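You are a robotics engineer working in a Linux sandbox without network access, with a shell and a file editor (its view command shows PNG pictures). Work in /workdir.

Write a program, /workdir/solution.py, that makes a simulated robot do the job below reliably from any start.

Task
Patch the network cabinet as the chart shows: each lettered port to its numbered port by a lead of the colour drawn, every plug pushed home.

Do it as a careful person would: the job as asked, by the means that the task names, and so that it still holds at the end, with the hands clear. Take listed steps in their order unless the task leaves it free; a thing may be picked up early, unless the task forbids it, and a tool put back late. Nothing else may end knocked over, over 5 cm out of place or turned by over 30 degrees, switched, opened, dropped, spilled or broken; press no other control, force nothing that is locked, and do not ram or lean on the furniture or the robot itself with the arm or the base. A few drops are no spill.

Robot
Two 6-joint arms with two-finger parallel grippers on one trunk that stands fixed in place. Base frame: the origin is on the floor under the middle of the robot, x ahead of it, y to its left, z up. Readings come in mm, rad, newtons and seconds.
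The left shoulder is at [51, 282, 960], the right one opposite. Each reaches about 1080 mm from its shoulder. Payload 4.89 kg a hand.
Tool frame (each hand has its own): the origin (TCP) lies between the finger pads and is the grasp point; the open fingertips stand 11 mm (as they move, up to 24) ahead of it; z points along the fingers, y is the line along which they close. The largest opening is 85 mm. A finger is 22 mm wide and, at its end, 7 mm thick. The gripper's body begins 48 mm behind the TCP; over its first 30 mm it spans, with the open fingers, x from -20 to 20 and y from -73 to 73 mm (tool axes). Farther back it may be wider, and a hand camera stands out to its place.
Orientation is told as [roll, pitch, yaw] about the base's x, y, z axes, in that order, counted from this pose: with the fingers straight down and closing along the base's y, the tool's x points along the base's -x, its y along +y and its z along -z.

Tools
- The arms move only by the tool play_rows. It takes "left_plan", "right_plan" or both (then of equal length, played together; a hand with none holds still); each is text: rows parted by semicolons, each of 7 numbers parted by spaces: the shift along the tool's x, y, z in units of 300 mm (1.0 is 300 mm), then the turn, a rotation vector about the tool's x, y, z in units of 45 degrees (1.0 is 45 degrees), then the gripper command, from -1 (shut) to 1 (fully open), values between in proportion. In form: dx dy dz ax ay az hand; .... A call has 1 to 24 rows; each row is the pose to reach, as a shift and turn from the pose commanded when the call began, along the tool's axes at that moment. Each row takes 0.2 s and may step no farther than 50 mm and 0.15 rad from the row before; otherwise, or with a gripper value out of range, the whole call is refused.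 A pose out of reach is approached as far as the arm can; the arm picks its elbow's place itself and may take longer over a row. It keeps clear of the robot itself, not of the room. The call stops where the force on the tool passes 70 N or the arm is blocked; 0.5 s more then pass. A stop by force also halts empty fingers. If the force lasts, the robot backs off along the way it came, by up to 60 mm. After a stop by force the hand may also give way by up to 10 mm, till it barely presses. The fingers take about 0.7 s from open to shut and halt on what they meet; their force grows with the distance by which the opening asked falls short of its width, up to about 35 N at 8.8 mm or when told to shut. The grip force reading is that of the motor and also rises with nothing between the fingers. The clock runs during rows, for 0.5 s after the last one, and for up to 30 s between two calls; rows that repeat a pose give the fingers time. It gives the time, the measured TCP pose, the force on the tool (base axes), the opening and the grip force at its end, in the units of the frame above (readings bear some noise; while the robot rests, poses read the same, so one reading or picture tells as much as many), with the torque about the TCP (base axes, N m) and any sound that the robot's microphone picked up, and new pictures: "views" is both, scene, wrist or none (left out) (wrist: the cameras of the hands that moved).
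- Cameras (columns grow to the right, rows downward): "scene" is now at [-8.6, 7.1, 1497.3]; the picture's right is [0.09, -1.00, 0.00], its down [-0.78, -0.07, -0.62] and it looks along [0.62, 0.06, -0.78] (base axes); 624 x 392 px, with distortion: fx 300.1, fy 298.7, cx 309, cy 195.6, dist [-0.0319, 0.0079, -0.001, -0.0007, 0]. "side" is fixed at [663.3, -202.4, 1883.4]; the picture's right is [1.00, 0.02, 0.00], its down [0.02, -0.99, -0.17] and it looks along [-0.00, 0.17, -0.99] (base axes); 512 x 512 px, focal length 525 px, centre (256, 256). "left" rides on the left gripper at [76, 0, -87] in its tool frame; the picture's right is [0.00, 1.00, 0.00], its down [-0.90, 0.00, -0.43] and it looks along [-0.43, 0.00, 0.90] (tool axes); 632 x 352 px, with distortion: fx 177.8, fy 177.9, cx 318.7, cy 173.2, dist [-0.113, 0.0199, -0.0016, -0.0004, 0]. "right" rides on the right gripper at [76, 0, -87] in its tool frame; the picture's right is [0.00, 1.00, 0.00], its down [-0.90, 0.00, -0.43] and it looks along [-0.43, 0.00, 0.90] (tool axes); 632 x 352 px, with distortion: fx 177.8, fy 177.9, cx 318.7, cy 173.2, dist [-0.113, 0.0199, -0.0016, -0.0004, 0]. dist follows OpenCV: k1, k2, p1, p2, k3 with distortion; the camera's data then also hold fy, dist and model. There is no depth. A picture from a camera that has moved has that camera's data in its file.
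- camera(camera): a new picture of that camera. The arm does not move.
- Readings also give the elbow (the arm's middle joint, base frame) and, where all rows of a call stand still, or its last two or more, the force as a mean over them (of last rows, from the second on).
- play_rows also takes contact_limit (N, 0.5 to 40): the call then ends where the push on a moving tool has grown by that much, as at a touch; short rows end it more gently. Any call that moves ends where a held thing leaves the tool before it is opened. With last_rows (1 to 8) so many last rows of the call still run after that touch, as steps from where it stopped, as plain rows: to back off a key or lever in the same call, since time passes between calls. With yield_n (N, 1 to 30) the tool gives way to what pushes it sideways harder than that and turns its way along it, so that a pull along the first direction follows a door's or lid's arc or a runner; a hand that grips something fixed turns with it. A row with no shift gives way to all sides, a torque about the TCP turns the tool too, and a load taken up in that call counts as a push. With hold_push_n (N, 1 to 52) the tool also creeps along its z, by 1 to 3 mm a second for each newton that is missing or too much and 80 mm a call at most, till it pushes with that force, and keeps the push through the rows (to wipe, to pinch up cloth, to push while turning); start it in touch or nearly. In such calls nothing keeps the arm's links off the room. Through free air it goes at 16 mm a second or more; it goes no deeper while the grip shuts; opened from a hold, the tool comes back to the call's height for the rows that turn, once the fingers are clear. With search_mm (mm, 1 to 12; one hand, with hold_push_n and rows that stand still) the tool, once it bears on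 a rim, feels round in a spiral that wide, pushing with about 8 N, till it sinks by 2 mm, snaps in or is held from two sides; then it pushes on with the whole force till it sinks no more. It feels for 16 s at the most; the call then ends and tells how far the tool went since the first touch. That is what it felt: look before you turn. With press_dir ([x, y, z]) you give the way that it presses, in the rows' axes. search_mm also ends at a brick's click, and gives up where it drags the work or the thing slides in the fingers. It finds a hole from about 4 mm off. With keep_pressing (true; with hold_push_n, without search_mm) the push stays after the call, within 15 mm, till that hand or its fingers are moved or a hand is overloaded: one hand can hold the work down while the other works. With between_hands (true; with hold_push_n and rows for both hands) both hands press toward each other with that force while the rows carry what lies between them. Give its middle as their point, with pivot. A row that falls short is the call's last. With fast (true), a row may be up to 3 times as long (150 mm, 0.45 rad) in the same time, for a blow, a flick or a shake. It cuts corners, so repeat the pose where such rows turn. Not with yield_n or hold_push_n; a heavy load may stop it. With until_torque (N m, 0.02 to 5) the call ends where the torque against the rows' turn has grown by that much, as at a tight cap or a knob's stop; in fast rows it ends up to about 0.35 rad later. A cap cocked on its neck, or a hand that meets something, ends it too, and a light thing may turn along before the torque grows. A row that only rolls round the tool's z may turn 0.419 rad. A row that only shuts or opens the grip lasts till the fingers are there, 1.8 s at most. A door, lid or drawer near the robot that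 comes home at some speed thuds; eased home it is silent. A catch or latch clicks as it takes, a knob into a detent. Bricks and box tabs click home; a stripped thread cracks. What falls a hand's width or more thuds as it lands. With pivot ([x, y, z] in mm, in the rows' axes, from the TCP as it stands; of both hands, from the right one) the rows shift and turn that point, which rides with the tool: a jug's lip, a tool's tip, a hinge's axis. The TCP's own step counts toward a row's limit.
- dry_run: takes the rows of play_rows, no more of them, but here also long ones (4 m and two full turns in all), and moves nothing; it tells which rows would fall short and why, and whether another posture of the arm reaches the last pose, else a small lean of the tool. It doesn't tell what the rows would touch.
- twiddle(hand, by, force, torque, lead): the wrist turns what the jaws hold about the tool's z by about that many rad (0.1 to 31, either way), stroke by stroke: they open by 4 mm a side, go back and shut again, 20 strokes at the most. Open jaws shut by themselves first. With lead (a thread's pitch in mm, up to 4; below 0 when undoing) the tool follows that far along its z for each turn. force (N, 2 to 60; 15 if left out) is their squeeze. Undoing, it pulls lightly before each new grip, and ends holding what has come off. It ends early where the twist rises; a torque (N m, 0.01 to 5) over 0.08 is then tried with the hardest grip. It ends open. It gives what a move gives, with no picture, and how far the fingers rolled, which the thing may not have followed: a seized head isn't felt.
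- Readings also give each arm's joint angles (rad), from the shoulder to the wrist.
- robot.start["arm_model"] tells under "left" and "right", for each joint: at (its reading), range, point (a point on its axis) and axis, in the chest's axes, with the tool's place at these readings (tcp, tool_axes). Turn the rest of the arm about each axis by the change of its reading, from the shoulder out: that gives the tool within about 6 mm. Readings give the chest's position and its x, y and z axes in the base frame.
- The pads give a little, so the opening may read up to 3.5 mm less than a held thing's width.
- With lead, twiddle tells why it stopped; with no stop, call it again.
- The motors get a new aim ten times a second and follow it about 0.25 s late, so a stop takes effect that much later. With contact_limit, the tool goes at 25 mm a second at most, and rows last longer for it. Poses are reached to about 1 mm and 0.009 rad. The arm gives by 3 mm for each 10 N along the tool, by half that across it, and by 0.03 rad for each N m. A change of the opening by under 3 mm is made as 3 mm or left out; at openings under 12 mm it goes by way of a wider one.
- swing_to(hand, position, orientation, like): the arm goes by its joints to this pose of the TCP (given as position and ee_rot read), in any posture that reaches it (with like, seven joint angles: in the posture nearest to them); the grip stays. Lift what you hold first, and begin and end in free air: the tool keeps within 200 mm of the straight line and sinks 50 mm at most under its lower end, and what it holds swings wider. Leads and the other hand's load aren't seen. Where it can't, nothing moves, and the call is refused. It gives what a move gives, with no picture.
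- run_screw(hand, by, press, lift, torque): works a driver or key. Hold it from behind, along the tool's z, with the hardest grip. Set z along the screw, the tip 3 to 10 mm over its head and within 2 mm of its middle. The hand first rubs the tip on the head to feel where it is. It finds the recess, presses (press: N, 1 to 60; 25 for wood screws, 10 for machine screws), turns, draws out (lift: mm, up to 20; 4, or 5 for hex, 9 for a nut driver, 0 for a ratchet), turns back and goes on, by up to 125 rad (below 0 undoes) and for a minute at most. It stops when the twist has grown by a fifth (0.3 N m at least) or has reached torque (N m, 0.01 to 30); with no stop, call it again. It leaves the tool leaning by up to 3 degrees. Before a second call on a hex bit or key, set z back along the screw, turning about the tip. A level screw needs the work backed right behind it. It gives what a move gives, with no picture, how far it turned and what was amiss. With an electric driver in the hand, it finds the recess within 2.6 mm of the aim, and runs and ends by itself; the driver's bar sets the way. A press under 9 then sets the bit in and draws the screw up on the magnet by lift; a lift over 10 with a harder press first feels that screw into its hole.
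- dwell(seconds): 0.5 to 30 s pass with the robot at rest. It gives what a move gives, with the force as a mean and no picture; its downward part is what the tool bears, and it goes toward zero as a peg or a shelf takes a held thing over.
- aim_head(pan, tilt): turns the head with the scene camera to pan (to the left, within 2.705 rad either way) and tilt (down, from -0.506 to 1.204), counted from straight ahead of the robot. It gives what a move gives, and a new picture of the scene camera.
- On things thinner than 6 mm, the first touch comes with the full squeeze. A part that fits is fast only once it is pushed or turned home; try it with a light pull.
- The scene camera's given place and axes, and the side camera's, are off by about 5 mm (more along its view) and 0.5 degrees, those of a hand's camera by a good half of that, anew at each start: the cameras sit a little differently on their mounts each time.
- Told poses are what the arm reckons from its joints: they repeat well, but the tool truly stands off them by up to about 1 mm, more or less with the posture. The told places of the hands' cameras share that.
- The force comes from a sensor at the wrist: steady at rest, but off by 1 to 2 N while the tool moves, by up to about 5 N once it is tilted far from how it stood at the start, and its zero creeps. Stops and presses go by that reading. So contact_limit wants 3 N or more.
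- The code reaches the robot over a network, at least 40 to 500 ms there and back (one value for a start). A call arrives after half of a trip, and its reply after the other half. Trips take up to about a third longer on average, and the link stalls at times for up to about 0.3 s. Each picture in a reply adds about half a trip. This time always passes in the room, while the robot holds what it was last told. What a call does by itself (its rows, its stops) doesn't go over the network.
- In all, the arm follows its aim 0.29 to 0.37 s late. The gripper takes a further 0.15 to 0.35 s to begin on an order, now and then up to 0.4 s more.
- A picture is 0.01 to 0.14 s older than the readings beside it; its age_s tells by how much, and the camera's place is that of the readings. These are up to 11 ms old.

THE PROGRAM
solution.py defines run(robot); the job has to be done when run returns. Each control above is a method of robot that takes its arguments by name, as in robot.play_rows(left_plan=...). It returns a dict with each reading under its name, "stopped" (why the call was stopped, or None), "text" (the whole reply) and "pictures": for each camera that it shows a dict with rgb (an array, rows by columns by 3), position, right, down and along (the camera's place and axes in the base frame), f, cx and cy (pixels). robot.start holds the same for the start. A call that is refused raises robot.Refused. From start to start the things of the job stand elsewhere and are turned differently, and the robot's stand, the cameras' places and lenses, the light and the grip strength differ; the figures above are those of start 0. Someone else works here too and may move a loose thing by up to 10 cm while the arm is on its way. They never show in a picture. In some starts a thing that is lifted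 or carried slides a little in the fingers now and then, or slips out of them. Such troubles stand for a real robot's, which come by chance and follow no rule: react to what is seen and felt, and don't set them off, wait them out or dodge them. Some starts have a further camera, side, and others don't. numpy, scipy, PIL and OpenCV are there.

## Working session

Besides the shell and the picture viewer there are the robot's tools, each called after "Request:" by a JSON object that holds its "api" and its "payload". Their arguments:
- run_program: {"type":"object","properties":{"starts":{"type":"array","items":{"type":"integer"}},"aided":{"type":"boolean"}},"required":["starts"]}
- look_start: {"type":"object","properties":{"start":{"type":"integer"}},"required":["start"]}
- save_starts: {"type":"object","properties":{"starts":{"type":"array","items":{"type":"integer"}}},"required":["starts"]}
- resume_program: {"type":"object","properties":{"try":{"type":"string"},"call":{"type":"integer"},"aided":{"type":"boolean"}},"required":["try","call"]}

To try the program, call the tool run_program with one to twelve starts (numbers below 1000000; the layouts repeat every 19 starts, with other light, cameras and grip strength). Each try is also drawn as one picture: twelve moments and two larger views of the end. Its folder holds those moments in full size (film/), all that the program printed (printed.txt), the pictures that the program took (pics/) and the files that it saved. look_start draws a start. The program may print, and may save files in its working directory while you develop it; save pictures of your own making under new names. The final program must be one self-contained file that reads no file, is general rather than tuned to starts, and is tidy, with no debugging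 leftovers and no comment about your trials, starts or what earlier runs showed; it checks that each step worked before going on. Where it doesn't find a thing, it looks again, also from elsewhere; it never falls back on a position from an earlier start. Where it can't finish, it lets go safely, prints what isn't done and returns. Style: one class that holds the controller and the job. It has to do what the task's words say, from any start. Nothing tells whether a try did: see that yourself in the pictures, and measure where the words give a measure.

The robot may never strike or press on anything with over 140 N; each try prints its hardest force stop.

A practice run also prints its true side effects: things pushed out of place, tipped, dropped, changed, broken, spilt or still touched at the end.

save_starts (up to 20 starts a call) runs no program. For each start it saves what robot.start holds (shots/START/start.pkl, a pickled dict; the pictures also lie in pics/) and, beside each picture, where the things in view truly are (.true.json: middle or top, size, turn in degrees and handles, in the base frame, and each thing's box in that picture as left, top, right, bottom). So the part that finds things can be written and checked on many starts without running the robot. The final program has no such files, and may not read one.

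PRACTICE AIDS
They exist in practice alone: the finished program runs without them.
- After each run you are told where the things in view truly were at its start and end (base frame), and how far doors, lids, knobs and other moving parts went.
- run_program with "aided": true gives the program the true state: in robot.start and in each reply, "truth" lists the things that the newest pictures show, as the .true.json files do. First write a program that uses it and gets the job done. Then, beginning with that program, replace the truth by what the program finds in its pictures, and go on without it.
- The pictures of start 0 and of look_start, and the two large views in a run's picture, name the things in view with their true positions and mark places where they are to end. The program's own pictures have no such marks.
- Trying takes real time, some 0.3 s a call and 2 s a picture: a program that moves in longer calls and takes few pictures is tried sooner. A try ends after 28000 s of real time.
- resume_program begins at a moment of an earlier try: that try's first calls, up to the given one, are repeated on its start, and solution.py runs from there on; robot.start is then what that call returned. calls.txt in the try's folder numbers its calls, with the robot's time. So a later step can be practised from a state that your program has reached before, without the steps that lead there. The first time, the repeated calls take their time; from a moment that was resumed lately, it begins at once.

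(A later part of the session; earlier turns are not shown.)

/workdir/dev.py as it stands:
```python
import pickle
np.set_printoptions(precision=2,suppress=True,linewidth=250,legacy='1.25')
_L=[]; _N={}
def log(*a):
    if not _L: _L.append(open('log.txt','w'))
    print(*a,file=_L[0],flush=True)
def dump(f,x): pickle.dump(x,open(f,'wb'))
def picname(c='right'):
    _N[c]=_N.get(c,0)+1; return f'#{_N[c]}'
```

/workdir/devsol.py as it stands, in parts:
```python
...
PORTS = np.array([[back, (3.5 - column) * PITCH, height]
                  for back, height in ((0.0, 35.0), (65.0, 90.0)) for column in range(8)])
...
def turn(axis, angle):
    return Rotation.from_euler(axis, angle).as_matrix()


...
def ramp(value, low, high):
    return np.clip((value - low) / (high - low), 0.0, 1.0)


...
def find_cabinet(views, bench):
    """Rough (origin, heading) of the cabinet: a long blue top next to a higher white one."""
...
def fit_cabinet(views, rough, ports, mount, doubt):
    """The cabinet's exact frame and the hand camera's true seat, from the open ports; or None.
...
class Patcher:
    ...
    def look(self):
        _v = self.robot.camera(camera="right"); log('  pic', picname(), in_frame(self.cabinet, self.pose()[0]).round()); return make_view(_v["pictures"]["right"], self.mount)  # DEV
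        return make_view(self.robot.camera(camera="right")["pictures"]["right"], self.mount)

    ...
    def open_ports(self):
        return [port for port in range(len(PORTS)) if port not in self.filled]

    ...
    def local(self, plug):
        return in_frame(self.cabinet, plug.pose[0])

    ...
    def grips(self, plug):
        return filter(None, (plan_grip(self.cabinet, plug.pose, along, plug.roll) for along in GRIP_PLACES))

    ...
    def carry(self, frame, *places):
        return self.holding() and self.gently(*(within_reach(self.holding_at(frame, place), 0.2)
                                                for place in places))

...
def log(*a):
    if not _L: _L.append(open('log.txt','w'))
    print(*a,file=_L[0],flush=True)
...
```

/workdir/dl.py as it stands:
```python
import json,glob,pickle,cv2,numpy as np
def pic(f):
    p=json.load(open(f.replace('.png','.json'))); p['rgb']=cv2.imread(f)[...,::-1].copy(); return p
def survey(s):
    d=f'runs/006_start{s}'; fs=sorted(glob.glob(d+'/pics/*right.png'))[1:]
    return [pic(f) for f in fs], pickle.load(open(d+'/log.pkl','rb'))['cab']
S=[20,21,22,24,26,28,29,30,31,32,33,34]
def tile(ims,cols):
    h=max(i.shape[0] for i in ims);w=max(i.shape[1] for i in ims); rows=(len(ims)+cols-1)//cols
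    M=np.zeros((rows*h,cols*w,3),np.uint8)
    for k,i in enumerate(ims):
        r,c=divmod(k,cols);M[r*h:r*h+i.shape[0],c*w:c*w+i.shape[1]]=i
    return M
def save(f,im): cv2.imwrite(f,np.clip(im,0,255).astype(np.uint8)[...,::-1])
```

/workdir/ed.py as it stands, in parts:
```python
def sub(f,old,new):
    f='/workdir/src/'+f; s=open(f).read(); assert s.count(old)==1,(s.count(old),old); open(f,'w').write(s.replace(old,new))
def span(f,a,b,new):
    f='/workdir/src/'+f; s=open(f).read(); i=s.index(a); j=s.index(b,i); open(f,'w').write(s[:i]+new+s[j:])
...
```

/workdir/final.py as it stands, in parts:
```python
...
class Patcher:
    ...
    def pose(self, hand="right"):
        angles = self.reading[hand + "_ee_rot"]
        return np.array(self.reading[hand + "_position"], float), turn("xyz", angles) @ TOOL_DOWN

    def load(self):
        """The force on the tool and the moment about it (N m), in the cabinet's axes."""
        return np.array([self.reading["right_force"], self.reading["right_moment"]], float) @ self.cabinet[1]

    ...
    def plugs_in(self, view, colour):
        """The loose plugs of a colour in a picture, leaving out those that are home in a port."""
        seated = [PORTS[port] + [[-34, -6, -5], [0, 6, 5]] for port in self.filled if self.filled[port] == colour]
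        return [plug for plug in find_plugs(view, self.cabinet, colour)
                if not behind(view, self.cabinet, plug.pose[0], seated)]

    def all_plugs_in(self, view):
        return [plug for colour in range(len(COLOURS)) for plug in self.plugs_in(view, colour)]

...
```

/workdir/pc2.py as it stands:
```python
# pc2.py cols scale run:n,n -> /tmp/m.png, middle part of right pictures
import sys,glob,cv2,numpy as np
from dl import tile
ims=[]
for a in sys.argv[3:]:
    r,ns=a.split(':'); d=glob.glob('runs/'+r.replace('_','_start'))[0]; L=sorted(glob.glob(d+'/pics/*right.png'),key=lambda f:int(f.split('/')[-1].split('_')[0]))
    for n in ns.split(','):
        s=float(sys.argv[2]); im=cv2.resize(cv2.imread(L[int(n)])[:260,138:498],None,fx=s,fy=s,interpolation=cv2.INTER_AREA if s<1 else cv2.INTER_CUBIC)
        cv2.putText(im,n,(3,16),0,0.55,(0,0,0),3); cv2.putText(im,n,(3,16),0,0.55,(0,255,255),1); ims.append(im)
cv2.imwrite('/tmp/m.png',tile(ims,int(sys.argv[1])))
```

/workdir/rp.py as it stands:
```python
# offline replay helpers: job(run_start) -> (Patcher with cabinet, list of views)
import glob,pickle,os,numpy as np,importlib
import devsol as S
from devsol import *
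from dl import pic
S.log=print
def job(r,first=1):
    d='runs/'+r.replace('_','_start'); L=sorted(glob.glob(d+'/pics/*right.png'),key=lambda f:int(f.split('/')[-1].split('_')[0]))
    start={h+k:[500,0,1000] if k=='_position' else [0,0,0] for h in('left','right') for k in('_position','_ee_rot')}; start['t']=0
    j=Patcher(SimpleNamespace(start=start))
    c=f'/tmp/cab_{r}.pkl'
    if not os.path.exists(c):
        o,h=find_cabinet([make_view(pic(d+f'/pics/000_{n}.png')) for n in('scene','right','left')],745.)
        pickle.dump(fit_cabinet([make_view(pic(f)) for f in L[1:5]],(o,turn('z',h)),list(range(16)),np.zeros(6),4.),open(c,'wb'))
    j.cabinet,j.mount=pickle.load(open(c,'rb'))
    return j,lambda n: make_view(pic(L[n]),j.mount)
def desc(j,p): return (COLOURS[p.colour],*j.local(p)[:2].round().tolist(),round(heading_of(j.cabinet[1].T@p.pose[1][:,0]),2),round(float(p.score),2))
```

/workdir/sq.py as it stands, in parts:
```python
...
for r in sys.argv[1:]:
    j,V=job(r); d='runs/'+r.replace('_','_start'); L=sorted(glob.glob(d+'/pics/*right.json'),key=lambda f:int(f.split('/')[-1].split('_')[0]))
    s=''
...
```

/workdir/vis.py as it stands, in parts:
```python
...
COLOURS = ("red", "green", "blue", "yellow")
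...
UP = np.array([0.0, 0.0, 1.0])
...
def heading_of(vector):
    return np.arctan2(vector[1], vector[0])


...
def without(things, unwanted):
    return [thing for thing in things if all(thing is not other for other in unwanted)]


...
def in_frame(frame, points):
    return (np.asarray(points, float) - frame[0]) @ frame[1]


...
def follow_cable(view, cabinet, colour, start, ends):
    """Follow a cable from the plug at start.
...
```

View /tmp/m.png

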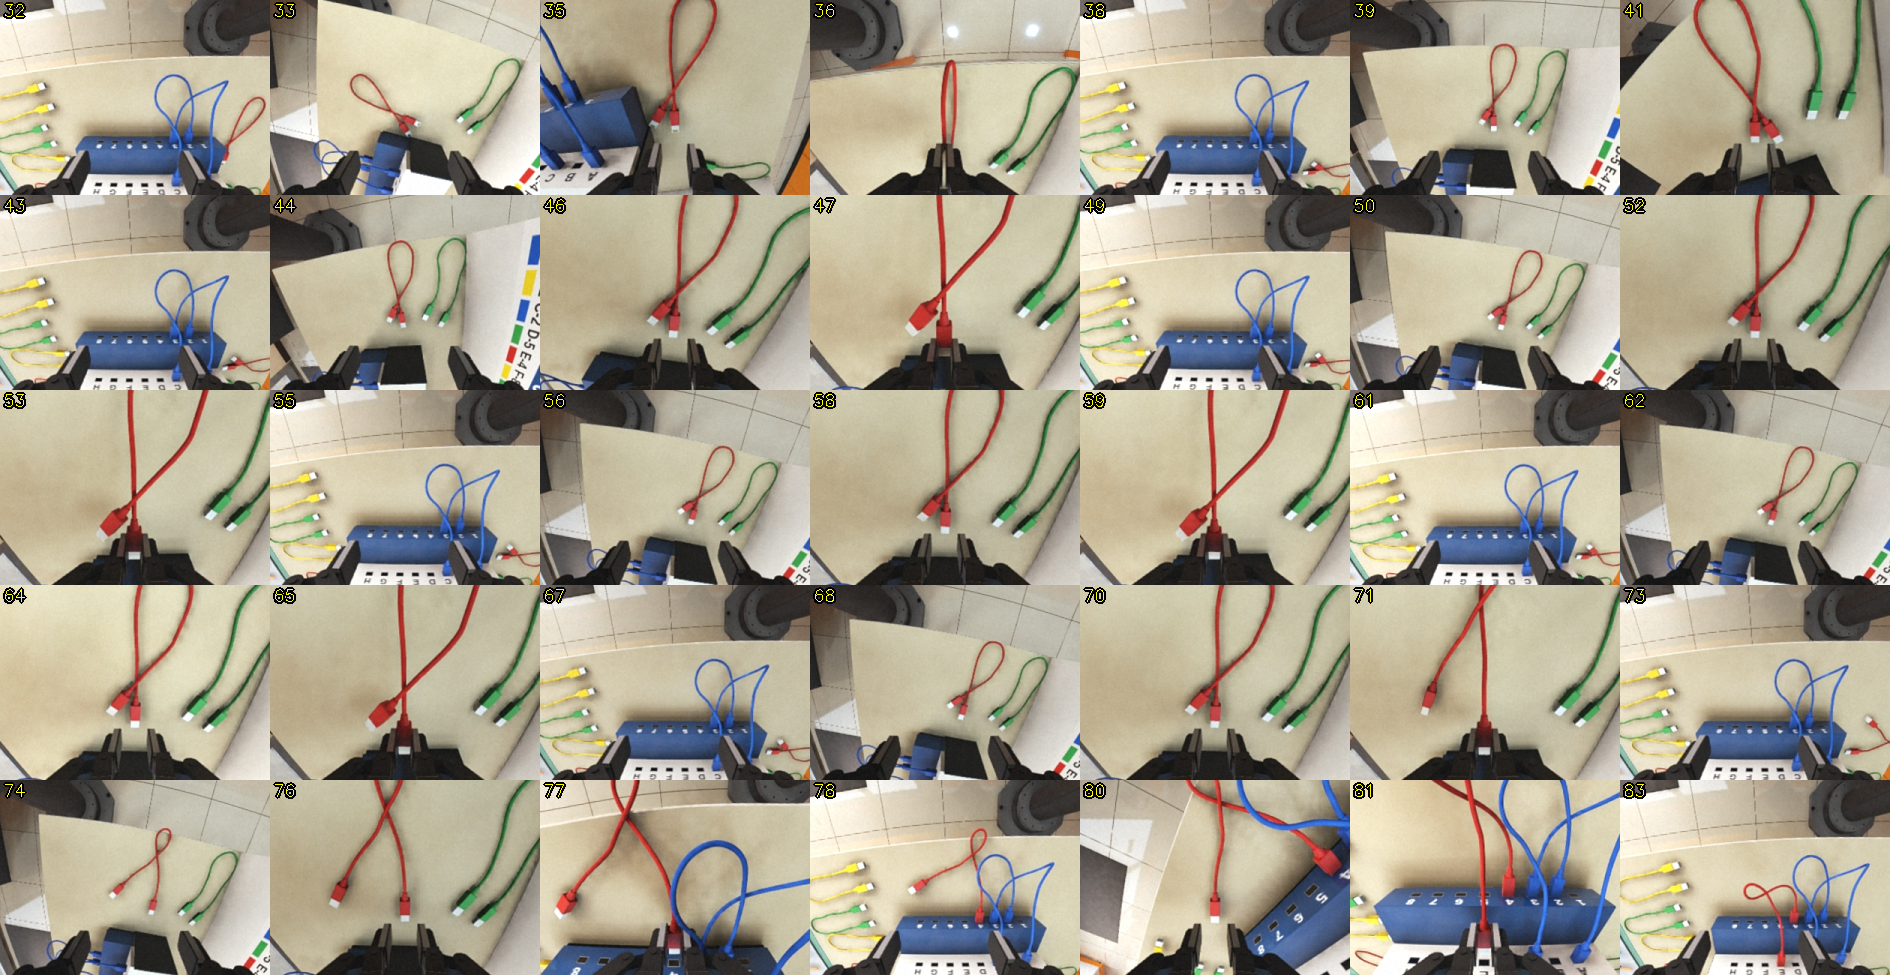

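```bash
cd /workdir && cat > t37.py <<'E'
from rp import *
def show(r,ns,col):
    j,V=job(r)
    for n in ns:
        v=V(n); ps=[p for p in j.plugs_in(v,col) if np.linalg.norm((p.pose[0]-v.position)[:2])<200]
        for e in ps:
            o=without(ps,[e]); a,s=follow_cable(v,j.cabinet,col,e.pose,o)
            print(r,n,desc(j,e),'curl',s,[(round(max(x,-999)),in_frame(e.pose,p.pose[0])[:2].round().tolist()) for x,p in zip(a,o)])
show('030_24705',(33,39,44,50,56,62,68,74),0)
show('030_285013',(20,26,38,75),2)
show('030_66516',(59,76,81),1)
E
python3 t37.py
```

```text
030_24705 33 ('red', 51.0, 177.0, -0.67, 0.91) curl -1.0 [(-3, [-6.0, 21.0])]
030_24705 33 ('red', 59.0, 198.0, -0.14, 0.86) curl -1.0 [(-3, [-5.0, -22.0])]
030_24705 39 ('red', 99.0, 252.0, -2.06, 0.92) curl -1.0 []
030_24705 44 ('red', 118.0, 237.0, -1.36, 0.96) curl 1.0 [(-3, [-18.0, -17.0])]
030_24705 44 ('red', 97.0, 251.0, -2.06, 0.91) curl 1.0 [(-3, [3.0, 25.0])]
030_24705 50 ('red', 86.0, 256.0, -2.24, 0.93) curl -1.0 [(-3, [2.0, 24.0])]
030_24705 50 ('red', 104.0, 239.0, -1.54, 0.97) curl 1.0 [(-3, [-17.0, -17.0])]
030_24705 56 ('red', 80.0, 257.0, -2.24, 0.93) curl -1.0 [(-3, [2.0, 24.0])]
030_24705 56 ('red', 97.0, 241.0, -1.54, 0.97) curl 1.0 [(-3, [-17.0, -17.0])]
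030_24705 62 ('red', 79.0, 258.0, -2.24, 0.92) curl -1.0 [(-3, [3.0, 26.0])]
030_24705 62 ('red', 97.0, 240.0, -1.54, 0.97) curl 1.0 [(-3, [-19.0, -18.0])]
030_24705 68 ('red', 77.0, 260.0, -2.24, 0.95) curl -1.0 [(-3, [3.0, 28.0])]
030_24705 68 ('red', 98.0, 241.0, -1.54, 0.97) curl 1.0 [(-3, [-20.0, -20.0])]
030_24705 74 ('red', 10.0, 259.0, -2.06, 0.96) curl -1.0 [(-4, [-24.0, 87.0])]
030_24705 74 ('red', 98.0, 239.0, -1.54, 1.0) curl 1.0 [(-4, [-23.0, -87.0])]
030_285013 20 ('blue', -114.0, 115.0, -1.13, 0.95) curl 1.0 [(-2, [-15.0, 90.0]), (-192, [79.0, 56.0])]
030_285013 20 ('blue', -40.0, 167.0, -0.78, 0.96) curl -1.0 [(-2, [-16.0, -89.0]), (-63, [77.0, -64.0])]
030_285013 20 ('blue', -30.0, 68.0, -0.43, 0.81) curl 1.0 [(-296, [-96.0, 7.0]), (-64, [-50.0, 86.0])]
030_285013 26 ('blue', -93.0, 177.0, -1.65, 0.95) curl 1.0 [(-2, [-8.0, 68.0]), (-416, [110.0, 70.0])]
030_285013 26 ('blue', -24.0, 179.0, -1.65, 0.99) curl -1.0 [(-2, [8.0, -68.0]), (-390, [118.0, 2.0])]
030_285013 26 ('blue', -32.0, 61.0, 0.09, 0.82) curl 1.0 [(-469, [-50.0, 120.0]), (-684, [19.0, 117.0])]
030_285013 38 ('blue', -92.0, 196.0, -1.65, 0.96) curl 1.0 [(-2, [-6.0, 60.0]), (-529, [128.0, 72.0])]
030_285013 38 ('blue', -32.0, 197.0, -1.48, 0.92) curl -1.0 [(-3, [-5.0, -60.0]), (-537, [134.0, -11.0])]
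030_285013 38 ('blue', -31.0, 62.0, 0.09, 0.83) curl 1.0 [(-699, [-49.0, 139.0]), (-862, [11.0, 134.0])]
030_285013 75 ('blue', -34.0, 117.0, -0.08, 0.94) curl -1.0 [(-5, [4.0, -36.0]), (-3, [10.0, -64.0]), (-2, [-16.0, -52.0])]
030_285013 75 ('blue', -33.0, 81.0, -0.26, 0.93) curl -1.0 [(-5, [-10.0, 35.0]), (-3, [11.0, -27.0]), (-3, [-17.0, -19.0])]
030_285013 75 ('blue', -29.0, 53.0, -0.08, 0.93) curl 1.0 [(-3, [-10.0, 64.0]), (-2, [-6.0, 28.0]), (-4, [-26.0, 12.0])]
030_285013 75 ('blue', -54.0, 67.0, -0.08, 0.61) curl 1.0 [(-2, [16.0, 52.0]), (-3, [20.0, 16.0]), (-4, [26.0, -12.0])]
030_66516 59 ('green', -48.0, 140.0, -0.47, 0.93) curl 1.0 [(-4, [-45.0, 156.0])]
030_66516 59 ('green', -18.0, 299.0, 0.58, 0.8) curl -1.0 [(-4, [-113.0, -117.0])]
030_66516 76 ('green', -44.0, 171.0, -0.47, 0.95) curl 1.0 [(-3, [-33.0, 124.0])]
030_66516 76 ('green', -17.0, 296.0, 0.58, 0.8) curl -1.0 [(-3, [-90.0, -91.0])]
030_66516 81 ('green', -36.0, 221.0, -0.47, 0.92) curl 1.0 [(-3, [-15.0, 77.0])]
030_66516 81 ('green', -14.0, 296.0, 0.23, 0.93) curl -1.0 [(-3, [-38.0, -68.0])]
```

```bash
cd /workdir && cat ed.py && sed -n 256,286p src/p9_job.py | cut -c1-150 && sed -n 490,504p src/p9_job.py | cut -c1-150
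```

```text
def sub(f,old,new):
    f='/workdir/src/'+f; s=open(f).read(); assert s.count(old)==1,(s.count(old),old); open(f,'w').write(s.replace(old,new))
def span(f,a,b,new):
    f='/workdir/src/'+f; s=open(f).read(); i=s.index(a); j=s.index(b,i); open(f,'w').write(s[:i]+new+s[j:])
J='p9_job.py'
        links = [link] + without(self.waiting(), [link])
        return sorted((plug for plug in self.loose if plug.colour == link.colour), key=cost)

    def best_end(self, plug, side):
        """Look at a plug's lead and choose the end to lift it by, with the other end on that side."""
        def cost(end):
            grip = next(self.grips(end), None)
            log('  cand', self.local(end)[:2].round(), round(end.score, 2), 'side', end.side, grip and (grip.direct, round(grip.cost, 2), round(crowdi
            return ((8 * crowding([view], end.pose, grip) + 2 * grip.cost if grip else 8) + 4 * (1 - end.score)
                    + 3 * (end.side == -side or not (grip and grip.direct))
                    + 5 * (end is not nearest and end is not nearest.mate)
                    + 1.5 * self.tries_near(end.pose[0], 25) - 5 * bool(way_out(self.cabinet, end.pose, LEG)))

        place, axes = plug.pose
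        view = self.look_at(in_frame(self.cabinet, place - 70 * axes[:, 0]))
        found = [end for end in self.plugs_in(view, plug.colour) if np.linalg.norm(end.pose[0] - place) < 140]
        self.loose = without(self.loose, [plug])
        self.update_loose(found, [view], [other for other in self.loose if other.colour == plug.colour
                                          and np.linalg.norm(other.pose[0] - place) < 135])
        for end in found:
            others = [other for other in found if other is not end]
            arrivals, end.side = follow_cable(view, self.cabinet, end.colour, end.pose, others)
            end.mate = others[np.argmax(arrivals)] if others else None
            beside = in_frame(end.pose, end.mate.pose[0])[1] if others and max(arrivals) > -20 else 0
            if abs(beside) > 20 and np.sign(beside) != end.side: log('  crossed', round(beside), round(max(arrivals)))  # DEV
            if abs(beside) > 20:
                end.side = np.sign(beside)
        nearest = min(found, key=lambda end: np.linalg.norm(end.pose[0] - place) - 50 * end.score, default=None)
        return min(found, key=cost, default=None)

    def mate_in(self, view, link, port):

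    def lay_lead(self, plug, site):
        """Lay the held lead on a site with its plugs apart, and note where it lies."""
        log('  stage', plug.side, in_frame(self.cabinet, site[0])[:2].round(), round(wrap(heading_of(site[1][:, 0]) - self.facing()), 1))  # DEV
        if self.bring_lead(site) or self.bring_lead(site):
            for other in self.plugs_in(self.look(), plug.colour)[::-1]:
                x, y, _ = in_frame(site, other.pose[0])
                if abs(x) < 80 and 15 < abs(y) < 100 and other.score > 0.6:
                    plug.side = np.sign(y)
                    log('  mate', round(x), round(y))  # DEV
            self.carry(site, [0, -(25 + 0.5 * abs(self.held[0][0])) * plug.side, 40])
        self.leave_lead(plug)

    def leave_lead(self, plug):
        if self.holding():
```

```bash
cd /workdir && cat > t38.py <<'E'
# what the look in lay_lead sees, in the held plug's frame (approx. from the camera)
import json
from rp import *
for d in sorted(glob.glob('runs/030_*')+glob.glob('runs/029_*')):
    r=d[5:].replace('start',''); j,V=job(r)
    L=sorted(glob.glob(d+'/pics/*right.json'),key=lambda f:int(f.split('/')[-1].split('_')[0]))
    T=[0]+[float(l.split()[1]) for l in open(d+'/calls.txt') if 'camera' in l]
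    for n,f in enumerate(L):
        if n<10 or n+1>=len(T): continue
        p=json.load(open(f)); c=in_frame(j.cabinet,p['position'])
        if not (T[n]-T[n-1]>35 and 138<c[2]<185 and T[n+1]-T[n]<30): continue
        v=V(n); y=v.axes[0]*[1,1,0]; y/=np.linalg.norm(y); x=np.cross(y,UP); site=(v.position+88*x,np.c_[x,y,UP])
        o=[(COLOURS[q.colour][0],*in_frame(site,q.pose[0])[:2].round().astype(int).tolist(),round(heading_of(site[1].T@q.pose[1][:,0]),1),round(float(q.score),2)) for q in j.all_plugs_in(v)]
        print(r,n,[q for q in o if abs(q[1])<90 and abs(q[2])<130])
E
python3 t38.py | tr -d "'," 
```

```text
029_190004 16 [(b 6 34 0.1 1.0) (b 37 1 2.6 0.71)]
029_190004 52 [(y 12 -40 -0.0 1.0) (y 38 -3 -2.3 0.35)]
029_190004 58 [(r 10 36 -3.0 0.51) (g -11 -105 -0.2 0.93) (g 3 3 2.6 0.44) (b 29 77 -2.8 0.63) (b 33 115 -2.7 0.64)]
029_190004 88 [(y 14 -41 -0.0 0.95)]
029_190004 94 [(r -16 -34 -0.2 1.0) (r -17 -1 -1.4 0.45) (y 16 82 -0.0 1.0)]
029_19017 67 [(g 11 -39 -0.1 0.91) (g 45 -1 -2.7 0.4)]
029_19017 83 [(r 10 43 0.1 1.0) (r 57 2 -0.1 0.41)]
029_1902 66 [(r 25 -113 -2.7 0.45) (b -40 -57 0.4 0.35) (y -5 119 0.2 1.0) (y 14 0 0.1 0.4)]
029_1902 76 [(r -5 40 0.1 1.0) (r 20 -1 0.1 0.98) (r 0 2 2.7 0.82)]
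029_2038 36 [(r -16 -78 -0.5 1.0) (r 55 -5 -2.4 0.6) (g -15 96 -0.5 0.98)]
029_38000 25 [(r -14 34 0.0 1.0) (r 36 -1 0.2 0.95) (b -61 98 -1.7 1.0) (b -17 92 -1.7 1.0) (b 9 127 -1.9 0.95) (b 49 121 -1.9 1.0)]
029_38000 61 [(b 10 37 0.0 1.0) (b 35 -113 -0.3 1.0) (b 42 -1 2.6 0.38)]
029_38000 67 [(r -6 -43 0.0 1.0) (r 24 -3 -0.2 0.95) (r 0 -5 -2.6 0.69) (b -40 52 -1.9 1.0) (b 0 47 -1.9 1.0)]
029_3806 16 [(b 15 43 0.1 0.98) (b 43 5 -3.0 0.35)]
029_3806 77 [(g 11 42 0.0 0.63)]
029_3806 93 [(y 15 43 0.0 0.85)]
029_3806 99 [(r -5 -44 -0.2 1.0) (r 25 6 -0.1 1.0)]
029_57009 56 [(g -25 55 0.6 0.97) (g 40 -8 -0.4 0.45)]
029_57009 82 [(y -7 -40 -0.1 0.43)]
029_57009 88 [(r -4 -33 -0.2 0.83) (y 27 64 -0.1 0.94)]
029_76015 15 [(g 9 -1 2.7 0.55) (g 2 23 -0.1 0.48) (g 37 -6 -0.1 0.44)]
029_76015 61 [(b 9 39 0.1 1.0) (b 18 -98 0.3 1.0) (b 40 2 2.5 0.46) (b 75 -5 -2.2 0.58)]
029_76015 72 [(r -12 -32 -0.2 1.0) (r 31 -4 0.3 0.9) (r 11 -4 -2.9 0.71)]
029_76015 108 [(y -24 -38 -0.1 1.0) (y 5 -3 0.1 0.98)]
029_7612 15 [(b 5 36 -0.0 1.0) (b 73 0 -0.0 0.96) (b 52 2 2.4 0.56) (y -63 -115 1.4 1.0) (y -20 -122 1.4 1.0)]
029_7612 81 [(y 11 -40 -0.0 0.96)]
029_95016 60 [(g -35 -92 -0.6 1.0)]
029_95016 79 [(b 0 -108 -2.4 0.6) (y -1 116 0.2 1.0)]
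029_95016 89 [(r -7 -28 -0.3 0.82) (r 4 2 -2.7 0.65) (r 30 -4 -0.1 0.44)]
029_9513 38 [(g -23 -108 1.5 1.0) (g 18 -116 1.5 0.94) (y 7 -36 0.1 0.98) (y 32 0 -2.7 0.5)]
029_9513 84 [(r -11 47 0.1 0.93) (r 7 6 2.4 0.63)]
029_9513 100 [(y -27 -37 -0.1 0.69) (y 3 4 0.8 0.71)]
030_11411 26 [(g 28 -128 1.7 0.99) (g 72 -126 1.5 1.0) (b 1 -41 -0.0 1.0) (b 30 -5 -2.8 0.7) (y -51 -112 1.5 1.0) (y -10 -116 1.5 0.99)]
030_11411 82 [(r 9 41 -0.0 1.0) (r 51 1 0.3 0.66) (r 23 0 2.6 0.55)]
030_13314 79 [(r 9 -20 -0.1 1.0) (r 34 3 -2.7 0.35)]
030_15218 79 [(y 10 -40 -0.1 1.0)]
030_15218 85 []
030_24705 36 [(g 78 94 -0.5 0.99)]
030_24705 47 [(r -1 -32 -0.8 0.78) (r 44 -4 0.0 1.0) (r -33 -5 -0.1 0.38) (g -28 110 -0.5 1.0)]
030_24705 53 [(r 22 -36 -0.8 0.99) (r 35 -3 -2.8 0.75) (r -15 -4 -0.1 0.4) (g -15 111 -0.5 1.0)]
030_24705 59 [(r 15 -26 2.1 0.78) (r 35 -3 -2.8 0.81) (r -10 -6 -0.1 0.39) (g -11 109 -0.5 1.0)]
030_24705 65 [(r 32 -3 -2.8 0.86) (r 15 -29 -0.2 0.69) (r -13 -6 -0.2 0.36) (g -14 110 -0.5 1.0)]
030_24705 71 [(r -13 -72 -0.5 1.0) (r 44 2 0.7 0.57) (g -14 109 -0.5 1.0)]
030_24705 88 [(g 14 -43 -0.1 0.99) (g -3 94 -0.5 1.0) (g 82 -7 -2.1 0.55)]
030_285013 17 [(r 72 104 -1.5 1.0) (b -73 11 -1.1 0.97) (b 2 60 -0.8 1.0) (b 13 -41 -0.1 1.0)]
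030_285013 23 [(r -25 81 -0.1 1.0) (r -25 125 0.1 1.0) (b 9 -43 -0.1 0.98) (b 73 4 1.8 0.5)]
030_285013 29 [(r -24 95 -0.1 1.0) (b 1 33 -0.1 1.0) (b 74 -4 -1.8 0.46)]
030_285013 35 [(r -8 94 -0.1 1.0) (b 7 32 -0.1 1.0) (b 74 -4 0.4 0.48)]
030_285013 41 [(r -10 96 0.1 1.0) (b 7 32 -0.1 1.0) (b 76 -4 -1.8 0.51)]
030_285013 47 [(r -9 96 0.1 1.0) (b 11 32 0.1 1.0) (b 76 -4 -1.8 0.54) (b 33 2 2.9 0.38)]
030_285013 53 [(r -7 95 -0.1 1.0) (b 13 33 -0.1 1.0) (b 76 -4 -1.8 0.51)]
030_285013 59 [(r -10 96 0.1 1.0) (b 7 32 -0.1 1.0) (b 70 -3 -1.8 0.56)]
030_285013 65 [(r -12 94 -0.1 1.0) (b 9 34 0.1 1.0) (b 72 -3 -2.0 0.54)]
030_285013 72 [(r 70 119 -1.5 1.0) (b 12 -32 -0.1 0.9) (b -8 -27 0.3 0.76) (b 8 -6 -0.4 0.61)]
030_285013 78 [(r -9 80 -0.1 1.0) (r -7 124 -0.1 1.0) (b 3 -22 0.3 0.91) (b 72 -5 -1.8 0.58)]
030_285013 96 [(r 5 80 0.1 1.0) (r 7 124 0.1 1.0) (b 5 -20 0.1 0.9)]
030_285013 113 [(g -19 -108 1.3 1.0) (g 24 -118 1.3 1.0) (y 4 -46 0.1 0.98)]
030_285013 164 [(r -21 83 0.4 1.0) (r 41 1 0.1 0.71)]
030_285013 180 [(y -23 -41 -0.1 0.99) (y 2 -1 -0.3 0.56)]
030_2851 15 [(b 12 121 -1.2 1.0) (y 11 38 0.1 1.0)]
030_2851 51 [(g 3 122 0.4 0.89) (b 27 32 0.1 1.0) (b 29 -103 0.2 1.0)]
030_2851 67 [(r 34 -5 -2.9 0.71) (b -2 -87 0.0 1.0)]
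030_2851 103 [(y -4 -37 -0.1 0.99) (y 2 -3 -2.7 0.42)]
030_34206 16 [(b 10 39 0.1 1.0)]
030_34206 43 [(y 28 36 -0.1 1.0) (y 51 -99 1.3 1.0) (y 36 2 2.7 0.58) (y 89 -107 1.5 0.93)]
030_34206 87 [(g 8 37 0.0 0.89)]
030_34206 103 [(y 13 40 0.0 0.92)]
030_34206 109 [(r -9 -51 -0.2 1.0) (r 22 -2 -0.1 1.0)]
030_47509 76 [(y -7 -40 -0.1 0.39)]
030_47509 82 [(r -8 -35 -0.2 0.95) (r 17 0 -0.1 0.84) (r -1 -4 -2.9 0.77) (y 31 -104 -1.6 0.98)]
030_4753 46 [(r -19 -36 -0.2 1.0) (r -18 68 -0.2 1.0) (r -10 111 -0.2 1.0) (r -13 -4 -2.8 0.55)]
030_4753 63 [(r 16 84 -0.2 1.0) (r 24 127 -0.2 1.0) (g 5 39 0.2 0.9)]
030_4753 80 [(r 19 67 -0.2 1.0) (r 27 110 -0.2 1.0) (g 8 -41 -0.0 0.75)]
030_4753 86 [(r -26 -71 -0.2 1.0) (r -34 -114 -0.2 1.0) (y -10 -37 -0.2 0.56) (y 3 -3 -2.6 0.39)]
030_4753 102 [(r 0 -41 -0.0 1.0) (r 27 -4 -2.6 0.77) (y 62 83 -0.2 0.97)]
030_66516 104 [(r 1 42 0.0 1.0) (r 0 -1 2.5 0.61)]
030_6658 25 [(g 16 -39 0.0 0.99) (y 89 -116 1.8 0.91)]
030_6658 41 [(b 13 -41 -0.1 1.0) (b 84 -94 0.6 0.83) (b 78 1 0.5 0.61)]
030_6658 87 [(r -3 -42 -0.1 1.0) (r 22 0 -0.1 1.0)]
030_8560 77 [(y 10 40 -0.0 1.0)]
```

```bash
cd /workdir && python3 - <<'E'
from ed import *
sub(J,'''    def best_end(self, plug, side):
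''','''    def under_loops(self, plug):
        """How far, from 0 to 1, a plug lies under the loops of the leads that are plugged in."""
        x, y, _ = self.local(plug)
        beside = min(abs(y - PORTS[list(self.filled), 1]), default=np.inf)
        return ramp(min(x + 130, 70 - beside), 0, 30)

    def best_end(self, plug, side):
''')
sub(J,'''                    + 5 * (end is not nearest and end is not nearest.mate)
''','''                    + 5 * (end is not nearest and end is not nearest.mate) + 5 * self.under_loops(end)
''')
span(J,'''            others = [other for other in found if other is not end]
''','''        nearest = min(found''','''            others = without(found, [end])
            arrivals, end.side = follow_cable(view, self.cabinet, end.colour, end.pose, others)
            joined = max(arrivals, default=-np.inf)
            end.mate = others[np.argmax(arrivals)] if joined > -50 else None
            beside = in_frame(end.pose, end.mate.pose[0])[1] if joined > -20 else 0
            if abs(beside) > 10 and np.sign(beside) != end.side: log('  crossed', round(beside), round(joined))  # DEV
            if abs(beside) > 10:
                end.side = np.sign(beside)
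''')
span(J,'''            for other in self.plugs_in(self.look(), plug.colour)[::-1]:
''','''            self.carry(site, [0, -(25''','''            seen = [in_frame(site, other.pose[0]) for other in self.plugs_in(self.look(), plug.colour)
                    if other.score > 0.6]
            sides = [np.sign(y) for x, y, _ in seen if abs(x) < 80 and 15 < abs(y) < 100]
            log('  mate', sides)  # DEV
            if sides and plug.side not in sides:
                plug.side = -plug.side
''')
E
cat src/p*.py dev.py > devsol.py; cat src_030/p*.py dev.py > oldsol.py
cat > t39.py <<'E'
# old vs new best_end on all recorded best_end views
import json,sys
from rp import *
import oldsol as O
O.log=S.log=lambda *a:0
cache={}
def memo(f):
    def g(view,cab,col,start,ends):
        k=(id(view),col,tuple(start[0].round(2)),len(ends))
        if k not in cache: cache[k]=f(view,cab,col,start,ends)
        return cache[k]
    return g
O.follow_cable=S.follow_cable=memo(follow_cable)
N=0
for d in sorted(glob.glob(f'runs/{sys.argv[1]}_*')):
    r=d[5:].replace('start',''); j,V=job(r)
    L=sorted(glob.glob(d+'/pics/*right.json'),key=lambda f:int(f.split('/')[-1].split('_')[0]))
    for n,f in enumerate(L):
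        p=json.load(open(f)); c=in_frame(j.cabinet,p['position'])
        if n<12 or c[2]<280: continue
        v=V(n); cache.clear(); j.look_at=lambda *a,**k:v
        ps=[q for q in j.all_plugs_in(v) if q.score>.5]
        if not ps: continue
        y=v.axes[0]*[1,1,0]; spot=v.position+42*np.cross(y,UP)
        q=min(ps,key=lambda q:np.linalg.norm((q.pose[0]-70*q.pose[1][:,0]-spot)[:2]))
        res=[]
        for B in(O.Patcher,Patcher):
            j.loose=[]; e=B.best_end(j,q,-1); res.append((desc(j,e),e.side,e.mate and desc(j,e.mate)[1:]))
        N+=1
        if res[0]!=res[1]: print(r,n,res[0],'=>',res[1],[round(max(max(a,default=-999),-999)) for a,s in cache.values()],flush=True)
print(N)
E
(python3 t39.py 029 > /tmp/a.txt 2>&1 &) ; timeout 560 python3 t39.py 030 | tr -d "',"; sleep 5; tr -d "'," < /tmp/a.txt
```

```text
030_24705 44 ((red 118.0 237.0 -1.36 0.96) 1.0 (97.0 251.0 -2.06 0.91)) => ((red 118.0 237.0 -1.36 0.96) -1.0 (97.0 251.0 -2.06 0.91)) [-3 -3]
030_24705 50 ((red 104.0 239.0 -1.54 0.97) 1.0 (86.0 256.0 -2.24 0.93)) => ((red 104.0 239.0 -1.54 0.97) -1.0 (86.0 256.0 -2.24 0.93)) [-3 -3]
030_24705 56 ((red 97.0 241.0 -1.54 0.97) 1.0 (80.0 257.0 -2.24 0.93)) => ((red 97.0 241.0 -1.54 0.97) -1.0 (80.0 257.0 -2.24 0.93)) [-3 -3]
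030_24705 62 ((red 97.0 240.0 -1.54 0.97) 1.0 (79.0 258.0 -2.24 0.92)) => ((red 97.0 240.0 -1.54 0.97) -1.0 (79.0 258.0 -2.24 0.92)) [-3 -3]
030_24705 68 ((red 98.0 241.0 -1.54 0.97) 1.0 (77.0 260.0 -2.24 0.95)) => ((red 98.0 241.0 -1.54 0.97) -1.0 (77.0 260.0 -2.24 0.95)) [-3 -3]
030_24705 122 ((yellow 111.0 -225.0 1.6 1.0) -1.0 (67.0 -226.0 1.6 1.0)) => ((yellow 111.0 -225.0 1.6 1.0) -1.0 None) [-999 -32]
030_285013 26 ((blue -93.0 177.0 -1.65 0.95) 1.0 (-24.0 179.0 -1.65 0.99)) => ((blue -24.0 179.0 -1.65 0.99) -1.0 (-93.0 177.0 -1.65 0.95)) [-2 -2 -469]
030_285013 32 ((blue -92.0 179.0 -1.48 0.97) 1.0 (-33.0 184.0 -1.65 0.9)) => ((blue -33.0 184.0 -1.65 0.9) -1.0 (-92.0 179.0 -1.48 0.97)) [-3 -3 -501]
030_285013 38 ((blue -32.0 197.0 -1.48 0.92) -1.0 (-31.0 62.0 0.09 0.83)) => ((blue -32.0 197.0 -1.48 0.92) -1.0 None) [-537 -862]
030_285013 44 ((blue -32.0 195.0 -1.48 0.94) -1.0 (-31.0 62.0 0.09 0.84)) => ((blue -32.0 195.0 -1.48 0.94) -1.0 None) [-550 -826]
030_285013 50 ((blue -34.0 194.0 -1.65 0.91) -1.0 (-30.0 61.0 0.09 0.82)) => ((blue -34.0 194.0 -1.65 0.91) -1.0 None) [-549 -835]
030_285013 56 ((blue -32.0 192.0 -1.48 0.97) -1.0 (-31.0 62.0 0.09 0.81)) => ((blue -32.0 192.0 -1.48 0.97) -1.0 None) [-560 -797]
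030_285013 62 ((blue -32.0 192.0 -1.48 0.93) -1.0 (-31.0 62.0 0.09 0.82)) => ((blue -32.0 192.0 -1.48 0.93) -1.0 None) [-569 -789]
030_285013 68 ((blue -33.0 193.0 -1.48 0.94) -1.0 (-93.0 196.0 -1.48 0.91)) => ((blue -34.0 77.0 -0.26 0.82) -1.0 None) [-3 -893 -3]
030_2851 48 ((blue -75.0 137.0 -1.18 0.9) -1.0 (-56.0 142.0 -1.53 0.87)) => ((blue -56.0 142.0 -1.53 0.87) -1.0 (-75.0 137.0 -1.18 0.9)) [-6 -2 -2 -2]
158
029_57009 53 ((green -64.0 -206.0 -0.93 0.89) -1.0 (-61.0 -184.0 -0.24 0.89)) => ((green -61.0 -184.0 -0.24 0.89) -1.0 (-64.0 -206.0 -0.93 0.89)) [-3 -3]
132
```

```bash
cd /workdir && python3 - <<'E'
from ed import *
sub(J,'''                    + 5 * (end is not nearest and end is not nearest.mate) + 5 * self.under_loops(end)
''','''                    + 5 * (not same_lead) + 5 * self.under_loops(end)
''')
sub(J,'''            grip = next(self.grips(end), None)
''','''            grip = next(self.grips(end), None)
            same_lead = end is nearest or end is nearest.mate or end.mate is nearest
''')
E
cat src/p*.py dev.py > devsol.py
cat > t40.py <<'E'
from rp import *
j,V=job('030_66516'); j.filled={1:2,2:2,3:0,4:1,8:2,10:2,11:1,12:0}
for n in (59,76):
    v=V(n); j.look_at=lambda *a,**k:v
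    if n==76: j.cabinet=fit_cabinet([V(k) for k in (72,73,74,75)],(lambda o,h:(o,turn('z',h)))(*find_cabinet([V(72),V(68)],742.)),j.open_ports(),j.mount,.2)[0]
    for p in j.plugs_in(v,1):
        j.loose=[]; print(n,desc(j,p),'   ->',desc(j,j.best_end(p,-1)))
E
python3 t40.py; python3 pc2.py 6 0.88 030_66516:88,89,90,91,92,94,95,98,99,100,101,104,105,106,107,110,111,114,115,116,120,121,124,125
```

```text
  cand [-48. 140.] 0.93 side 1.0 (True, 0.0, 0.0) True
59 ('green', -48.0, 140.0, -0.47, 0.93)    -> ('green', -48.0, 140.0, -0.47, 0.93)
  cand [-18. 299.] 0.8 side -1.0 (True, 0.0, 0.01) True
59 ('green', -18.0, 299.0, 0.58, 0.8)    -> ('green', -18.0, 299.0, 0.58, 0.8)
  cand [-56. 131.] 0.96 side 1.0 (True, 0.0, 0.0) True
  cand [-47. 258.] 0.8 side -1.0 (True, 0.0, 0.01) True
76 ('green', -56.0, 131.0, -0.33, 0.96)    -> ('green', -47.0, 258.0, 0.71, 0.8)
  cand [-56. 131.] 0.96 side 1.0 (True, 0.0, 0.0) True
  cand [-47. 258.] 0.8 side -1.0 (True, 0.0, 0.01) True
76 ('green', -47.0, 258.0, 0.71, 0.8)    -> ('green', -47.0, 258.0, 0.71, 0.8)
```

View /tmp/m.png

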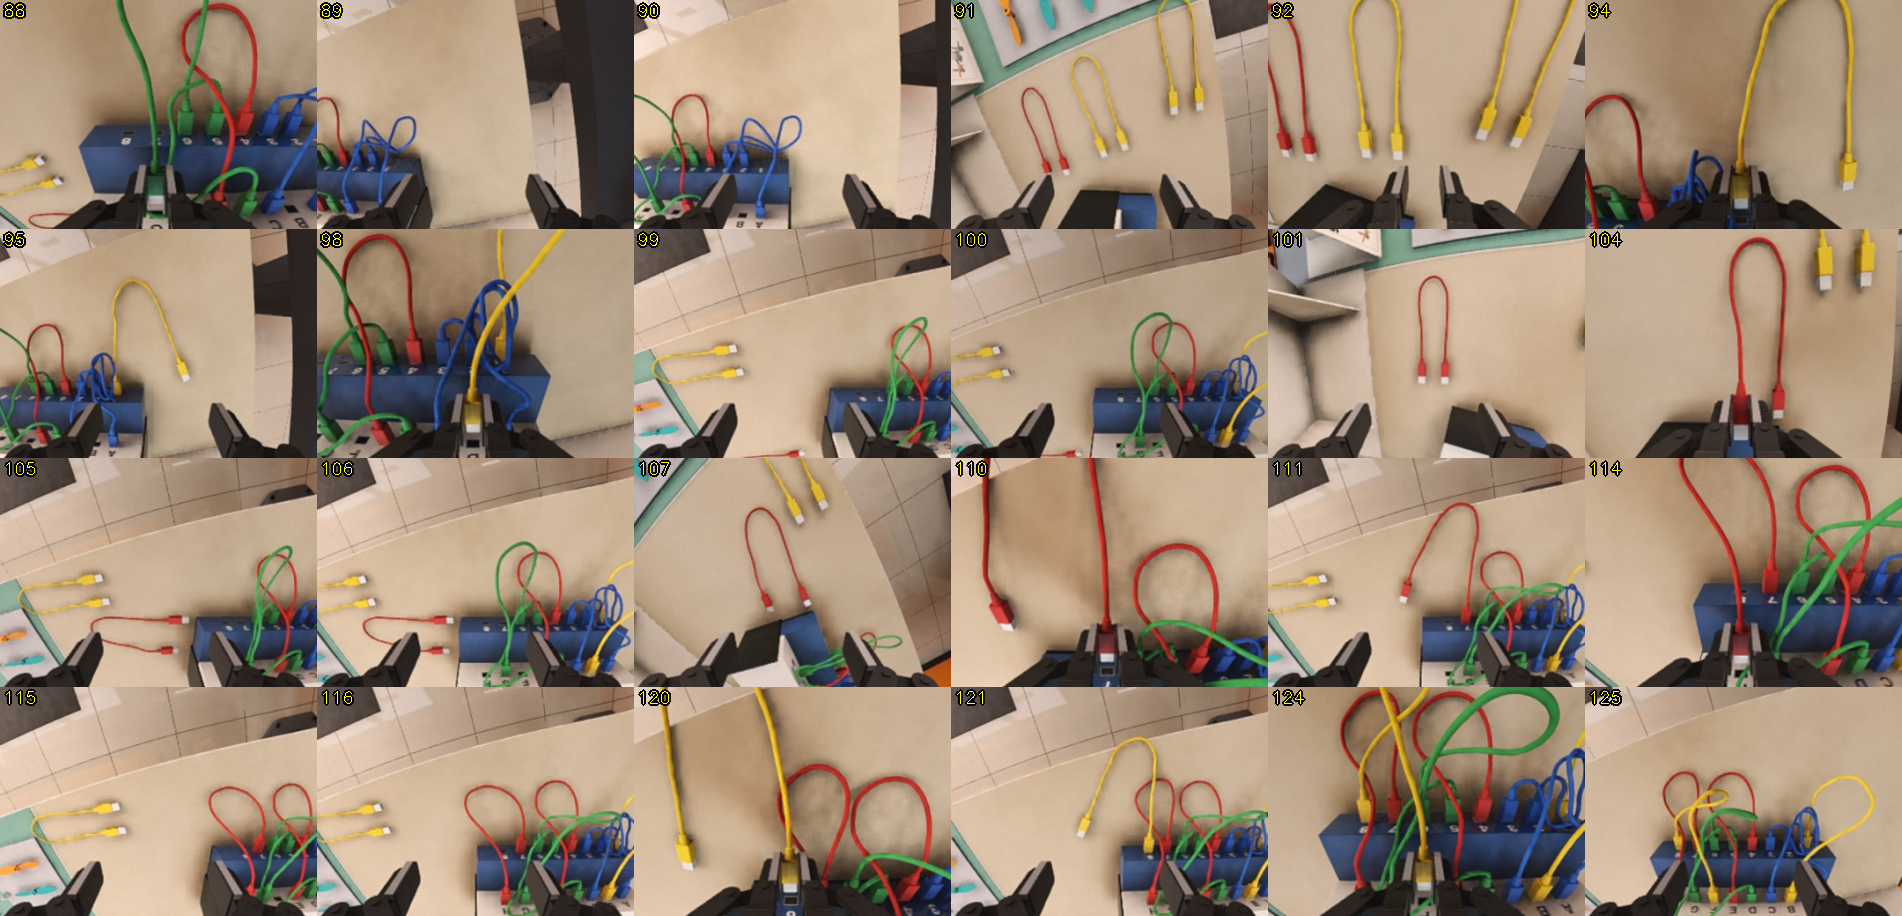

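```bash
cd /workdir && python3 - <<'E'
from ed import *
sub(J,'''        found = [end for end in self.plugs_in(view, plug.colour) if np.linalg.norm(end.pose[0] - place) < 140]
''','''        found = [end for end in self.plugs_in(view, plug.colour)
                 if np.linalg.norm(end.pose[0] - place) < (220 if end.score > 0.7 else 140)]
''')
E
cat src/p*.py dev.py > devsol.py; python3 t40.py | grep -v cand
(python3 t39.py 029 > /tmp/a.txt 2>&1 &) ; timeout 560 python3 t39.py 030 | tr -d "',"; sleep 5; tr -d "'," < /tmp/a.txt
```

```text
59 ('green', -48.0, 140.0, -0.47, 0.93)    -> ('green', -18.0, 299.0, 0.58, 0.8)
59 ('green', -18.0, 299.0, 0.58, 0.8)    -> ('green', -18.0, 299.0, 0.58, 0.8)
76 ('green', -56.0, 131.0, -0.33, 0.96)    -> ('green', -47.0, 258.0, 0.71, 0.8)
76 ('green', -47.0, 258.0, 0.71, 0.8)    -> ('green', -47.0, 258.0, 0.71, 0.8)
030_24705 44 ((red 118.0 237.0 -1.36 0.96) 1.0 (97.0 251.0 -2.06 0.91)) => ((red 118.0 237.0 -1.36 0.96) -1.0 (97.0 251.0 -2.06 0.91)) [-3 -3]
030_24705 50 ((red 104.0 239.0 -1.54 0.97) 1.0 (86.0 256.0 -2.24 0.93)) => ((red 104.0 239.0 -1.54 0.97) -1.0 (86.0 256.0 -2.24 0.93)) [-3 -3]
030_24705 56 ((red 97.0 241.0 -1.54 0.97) 1.0 (80.0 257.0 -2.24 0.93)) => ((red 97.0 241.0 -1.54 0.97) -1.0 (80.0 257.0 -2.24 0.93)) [-3 -3]
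030_24705 62 ((red 97.0 240.0 -1.54 0.97) 1.0 (79.0 258.0 -2.24 0.92)) => ((red 97.0 240.0 -1.54 0.97) -1.0 (79.0 258.0 -2.24 0.92)) [-3 -3]
030_24705 68 ((red 98.0 241.0 -1.54 0.97) 1.0 (77.0 260.0 -2.24 0.95)) => ((red 98.0 241.0 -1.54 0.97) -1.0 (77.0 260.0 -2.24 0.95)) [-3 -3]
030_24705 122 ((yellow 111.0 -225.0 1.6 1.0) -1.0 (67.0 -226.0 1.6 1.0)) => ((yellow 111.0 -225.0 1.6 1.0) -1.0 None) [-999 -32]
030_285013 26 ((blue -93.0 177.0 -1.65 0.95) 1.0 (-24.0 179.0 -1.65 0.99)) => ((blue -24.0 179.0 -1.65 0.99) -1.0 (-93.0 177.0 -1.65 0.95)) [-2 -2 -469]
030_285013 32 ((blue -92.0 179.0 -1.48 0.97) 1.0 (-33.0 184.0 -1.65 0.9)) => ((blue -33.0 184.0 -1.65 0.9) -1.0 (-92.0 179.0 -1.48 0.97)) [-3 -3 -501]
030_285013 38 ((blue -32.0 197.0 -1.48 0.92) -1.0 (-31.0 62.0 0.09 0.83)) => ((blue -32.0 197.0 -1.48 0.92) -1.0 (-92.0 196.0 -1.65 0.96)) [-537 -862 -2 -3 -699]
030_285013 44 ((blue -32.0 195.0 -1.48 0.94) -1.0 (-31.0 62.0 0.09 0.84)) => ((blue -32.0 195.0 -1.48 0.94) -1.0 (-92.0 195.0 -1.65 0.97)) [-550 -826 -3 -2 -697]
030_285013 50 ((blue -34.0 194.0 -1.65 0.91) -1.0 (-30.0 61.0 0.09 0.82)) => ((blue -34.0 194.0 -1.65 0.91) -1.0 (-92.0 193.0 -1.48 0.98)) [-549 -835 -3 -3 -647]
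030_285013 56 ((blue -32.0 192.0 -1.48 0.97) -1.0 (-31.0 62.0 0.09 0.81)) => ((blue -32.0 192.0 -1.48 0.97) -1.0 (-92.0 195.0 -1.48 0.99)) [-560 -797 -3 -2 -672]
030_285013 62 ((blue -32.0 192.0 -1.48 0.93) -1.0 (-31.0 62.0 0.09 0.82)) => ((blue -32.0 192.0 -1.48 0.93) -1.0 (-92.0 195.0 -1.48 0.99)) [-569 -789 -3 -3 -662]
030_285013 68 ((blue -33.0 193.0 -1.48 0.94) -1.0 (-93.0 196.0 -1.48 0.91)) => ((blue -34.0 77.0 -0.26 0.82) -1.0 None) [-3 -893 -3]
030_2851 48 ((blue -75.0 137.0 -1.18 0.9) -1.0 (-56.0 142.0 -1.53 0.87)) => ((blue -56.0 142.0 -1.53 0.87) -1.0 (-75.0 137.0 -1.18 0.9)) [-6 -2 -2 -2]
030_66516 59 ((green -48.0 140.0 -0.47 0.93) 1.0 None) => ((green -18.0 299.0 0.58 0.8) -1.0 (-48.0 140.0 -0.47 0.93)) [-999 -4 -4 -999]
158
029_57009 53 ((green -64.0 -206.0 -0.93 0.89) -1.0 (-61.0 -184.0 -0.24 0.89)) => ((green -61.0 -184.0 -0.24 0.89) -1.0 (-64.0 -206.0 -0.93 0.89)) [-3 -3]
132
```

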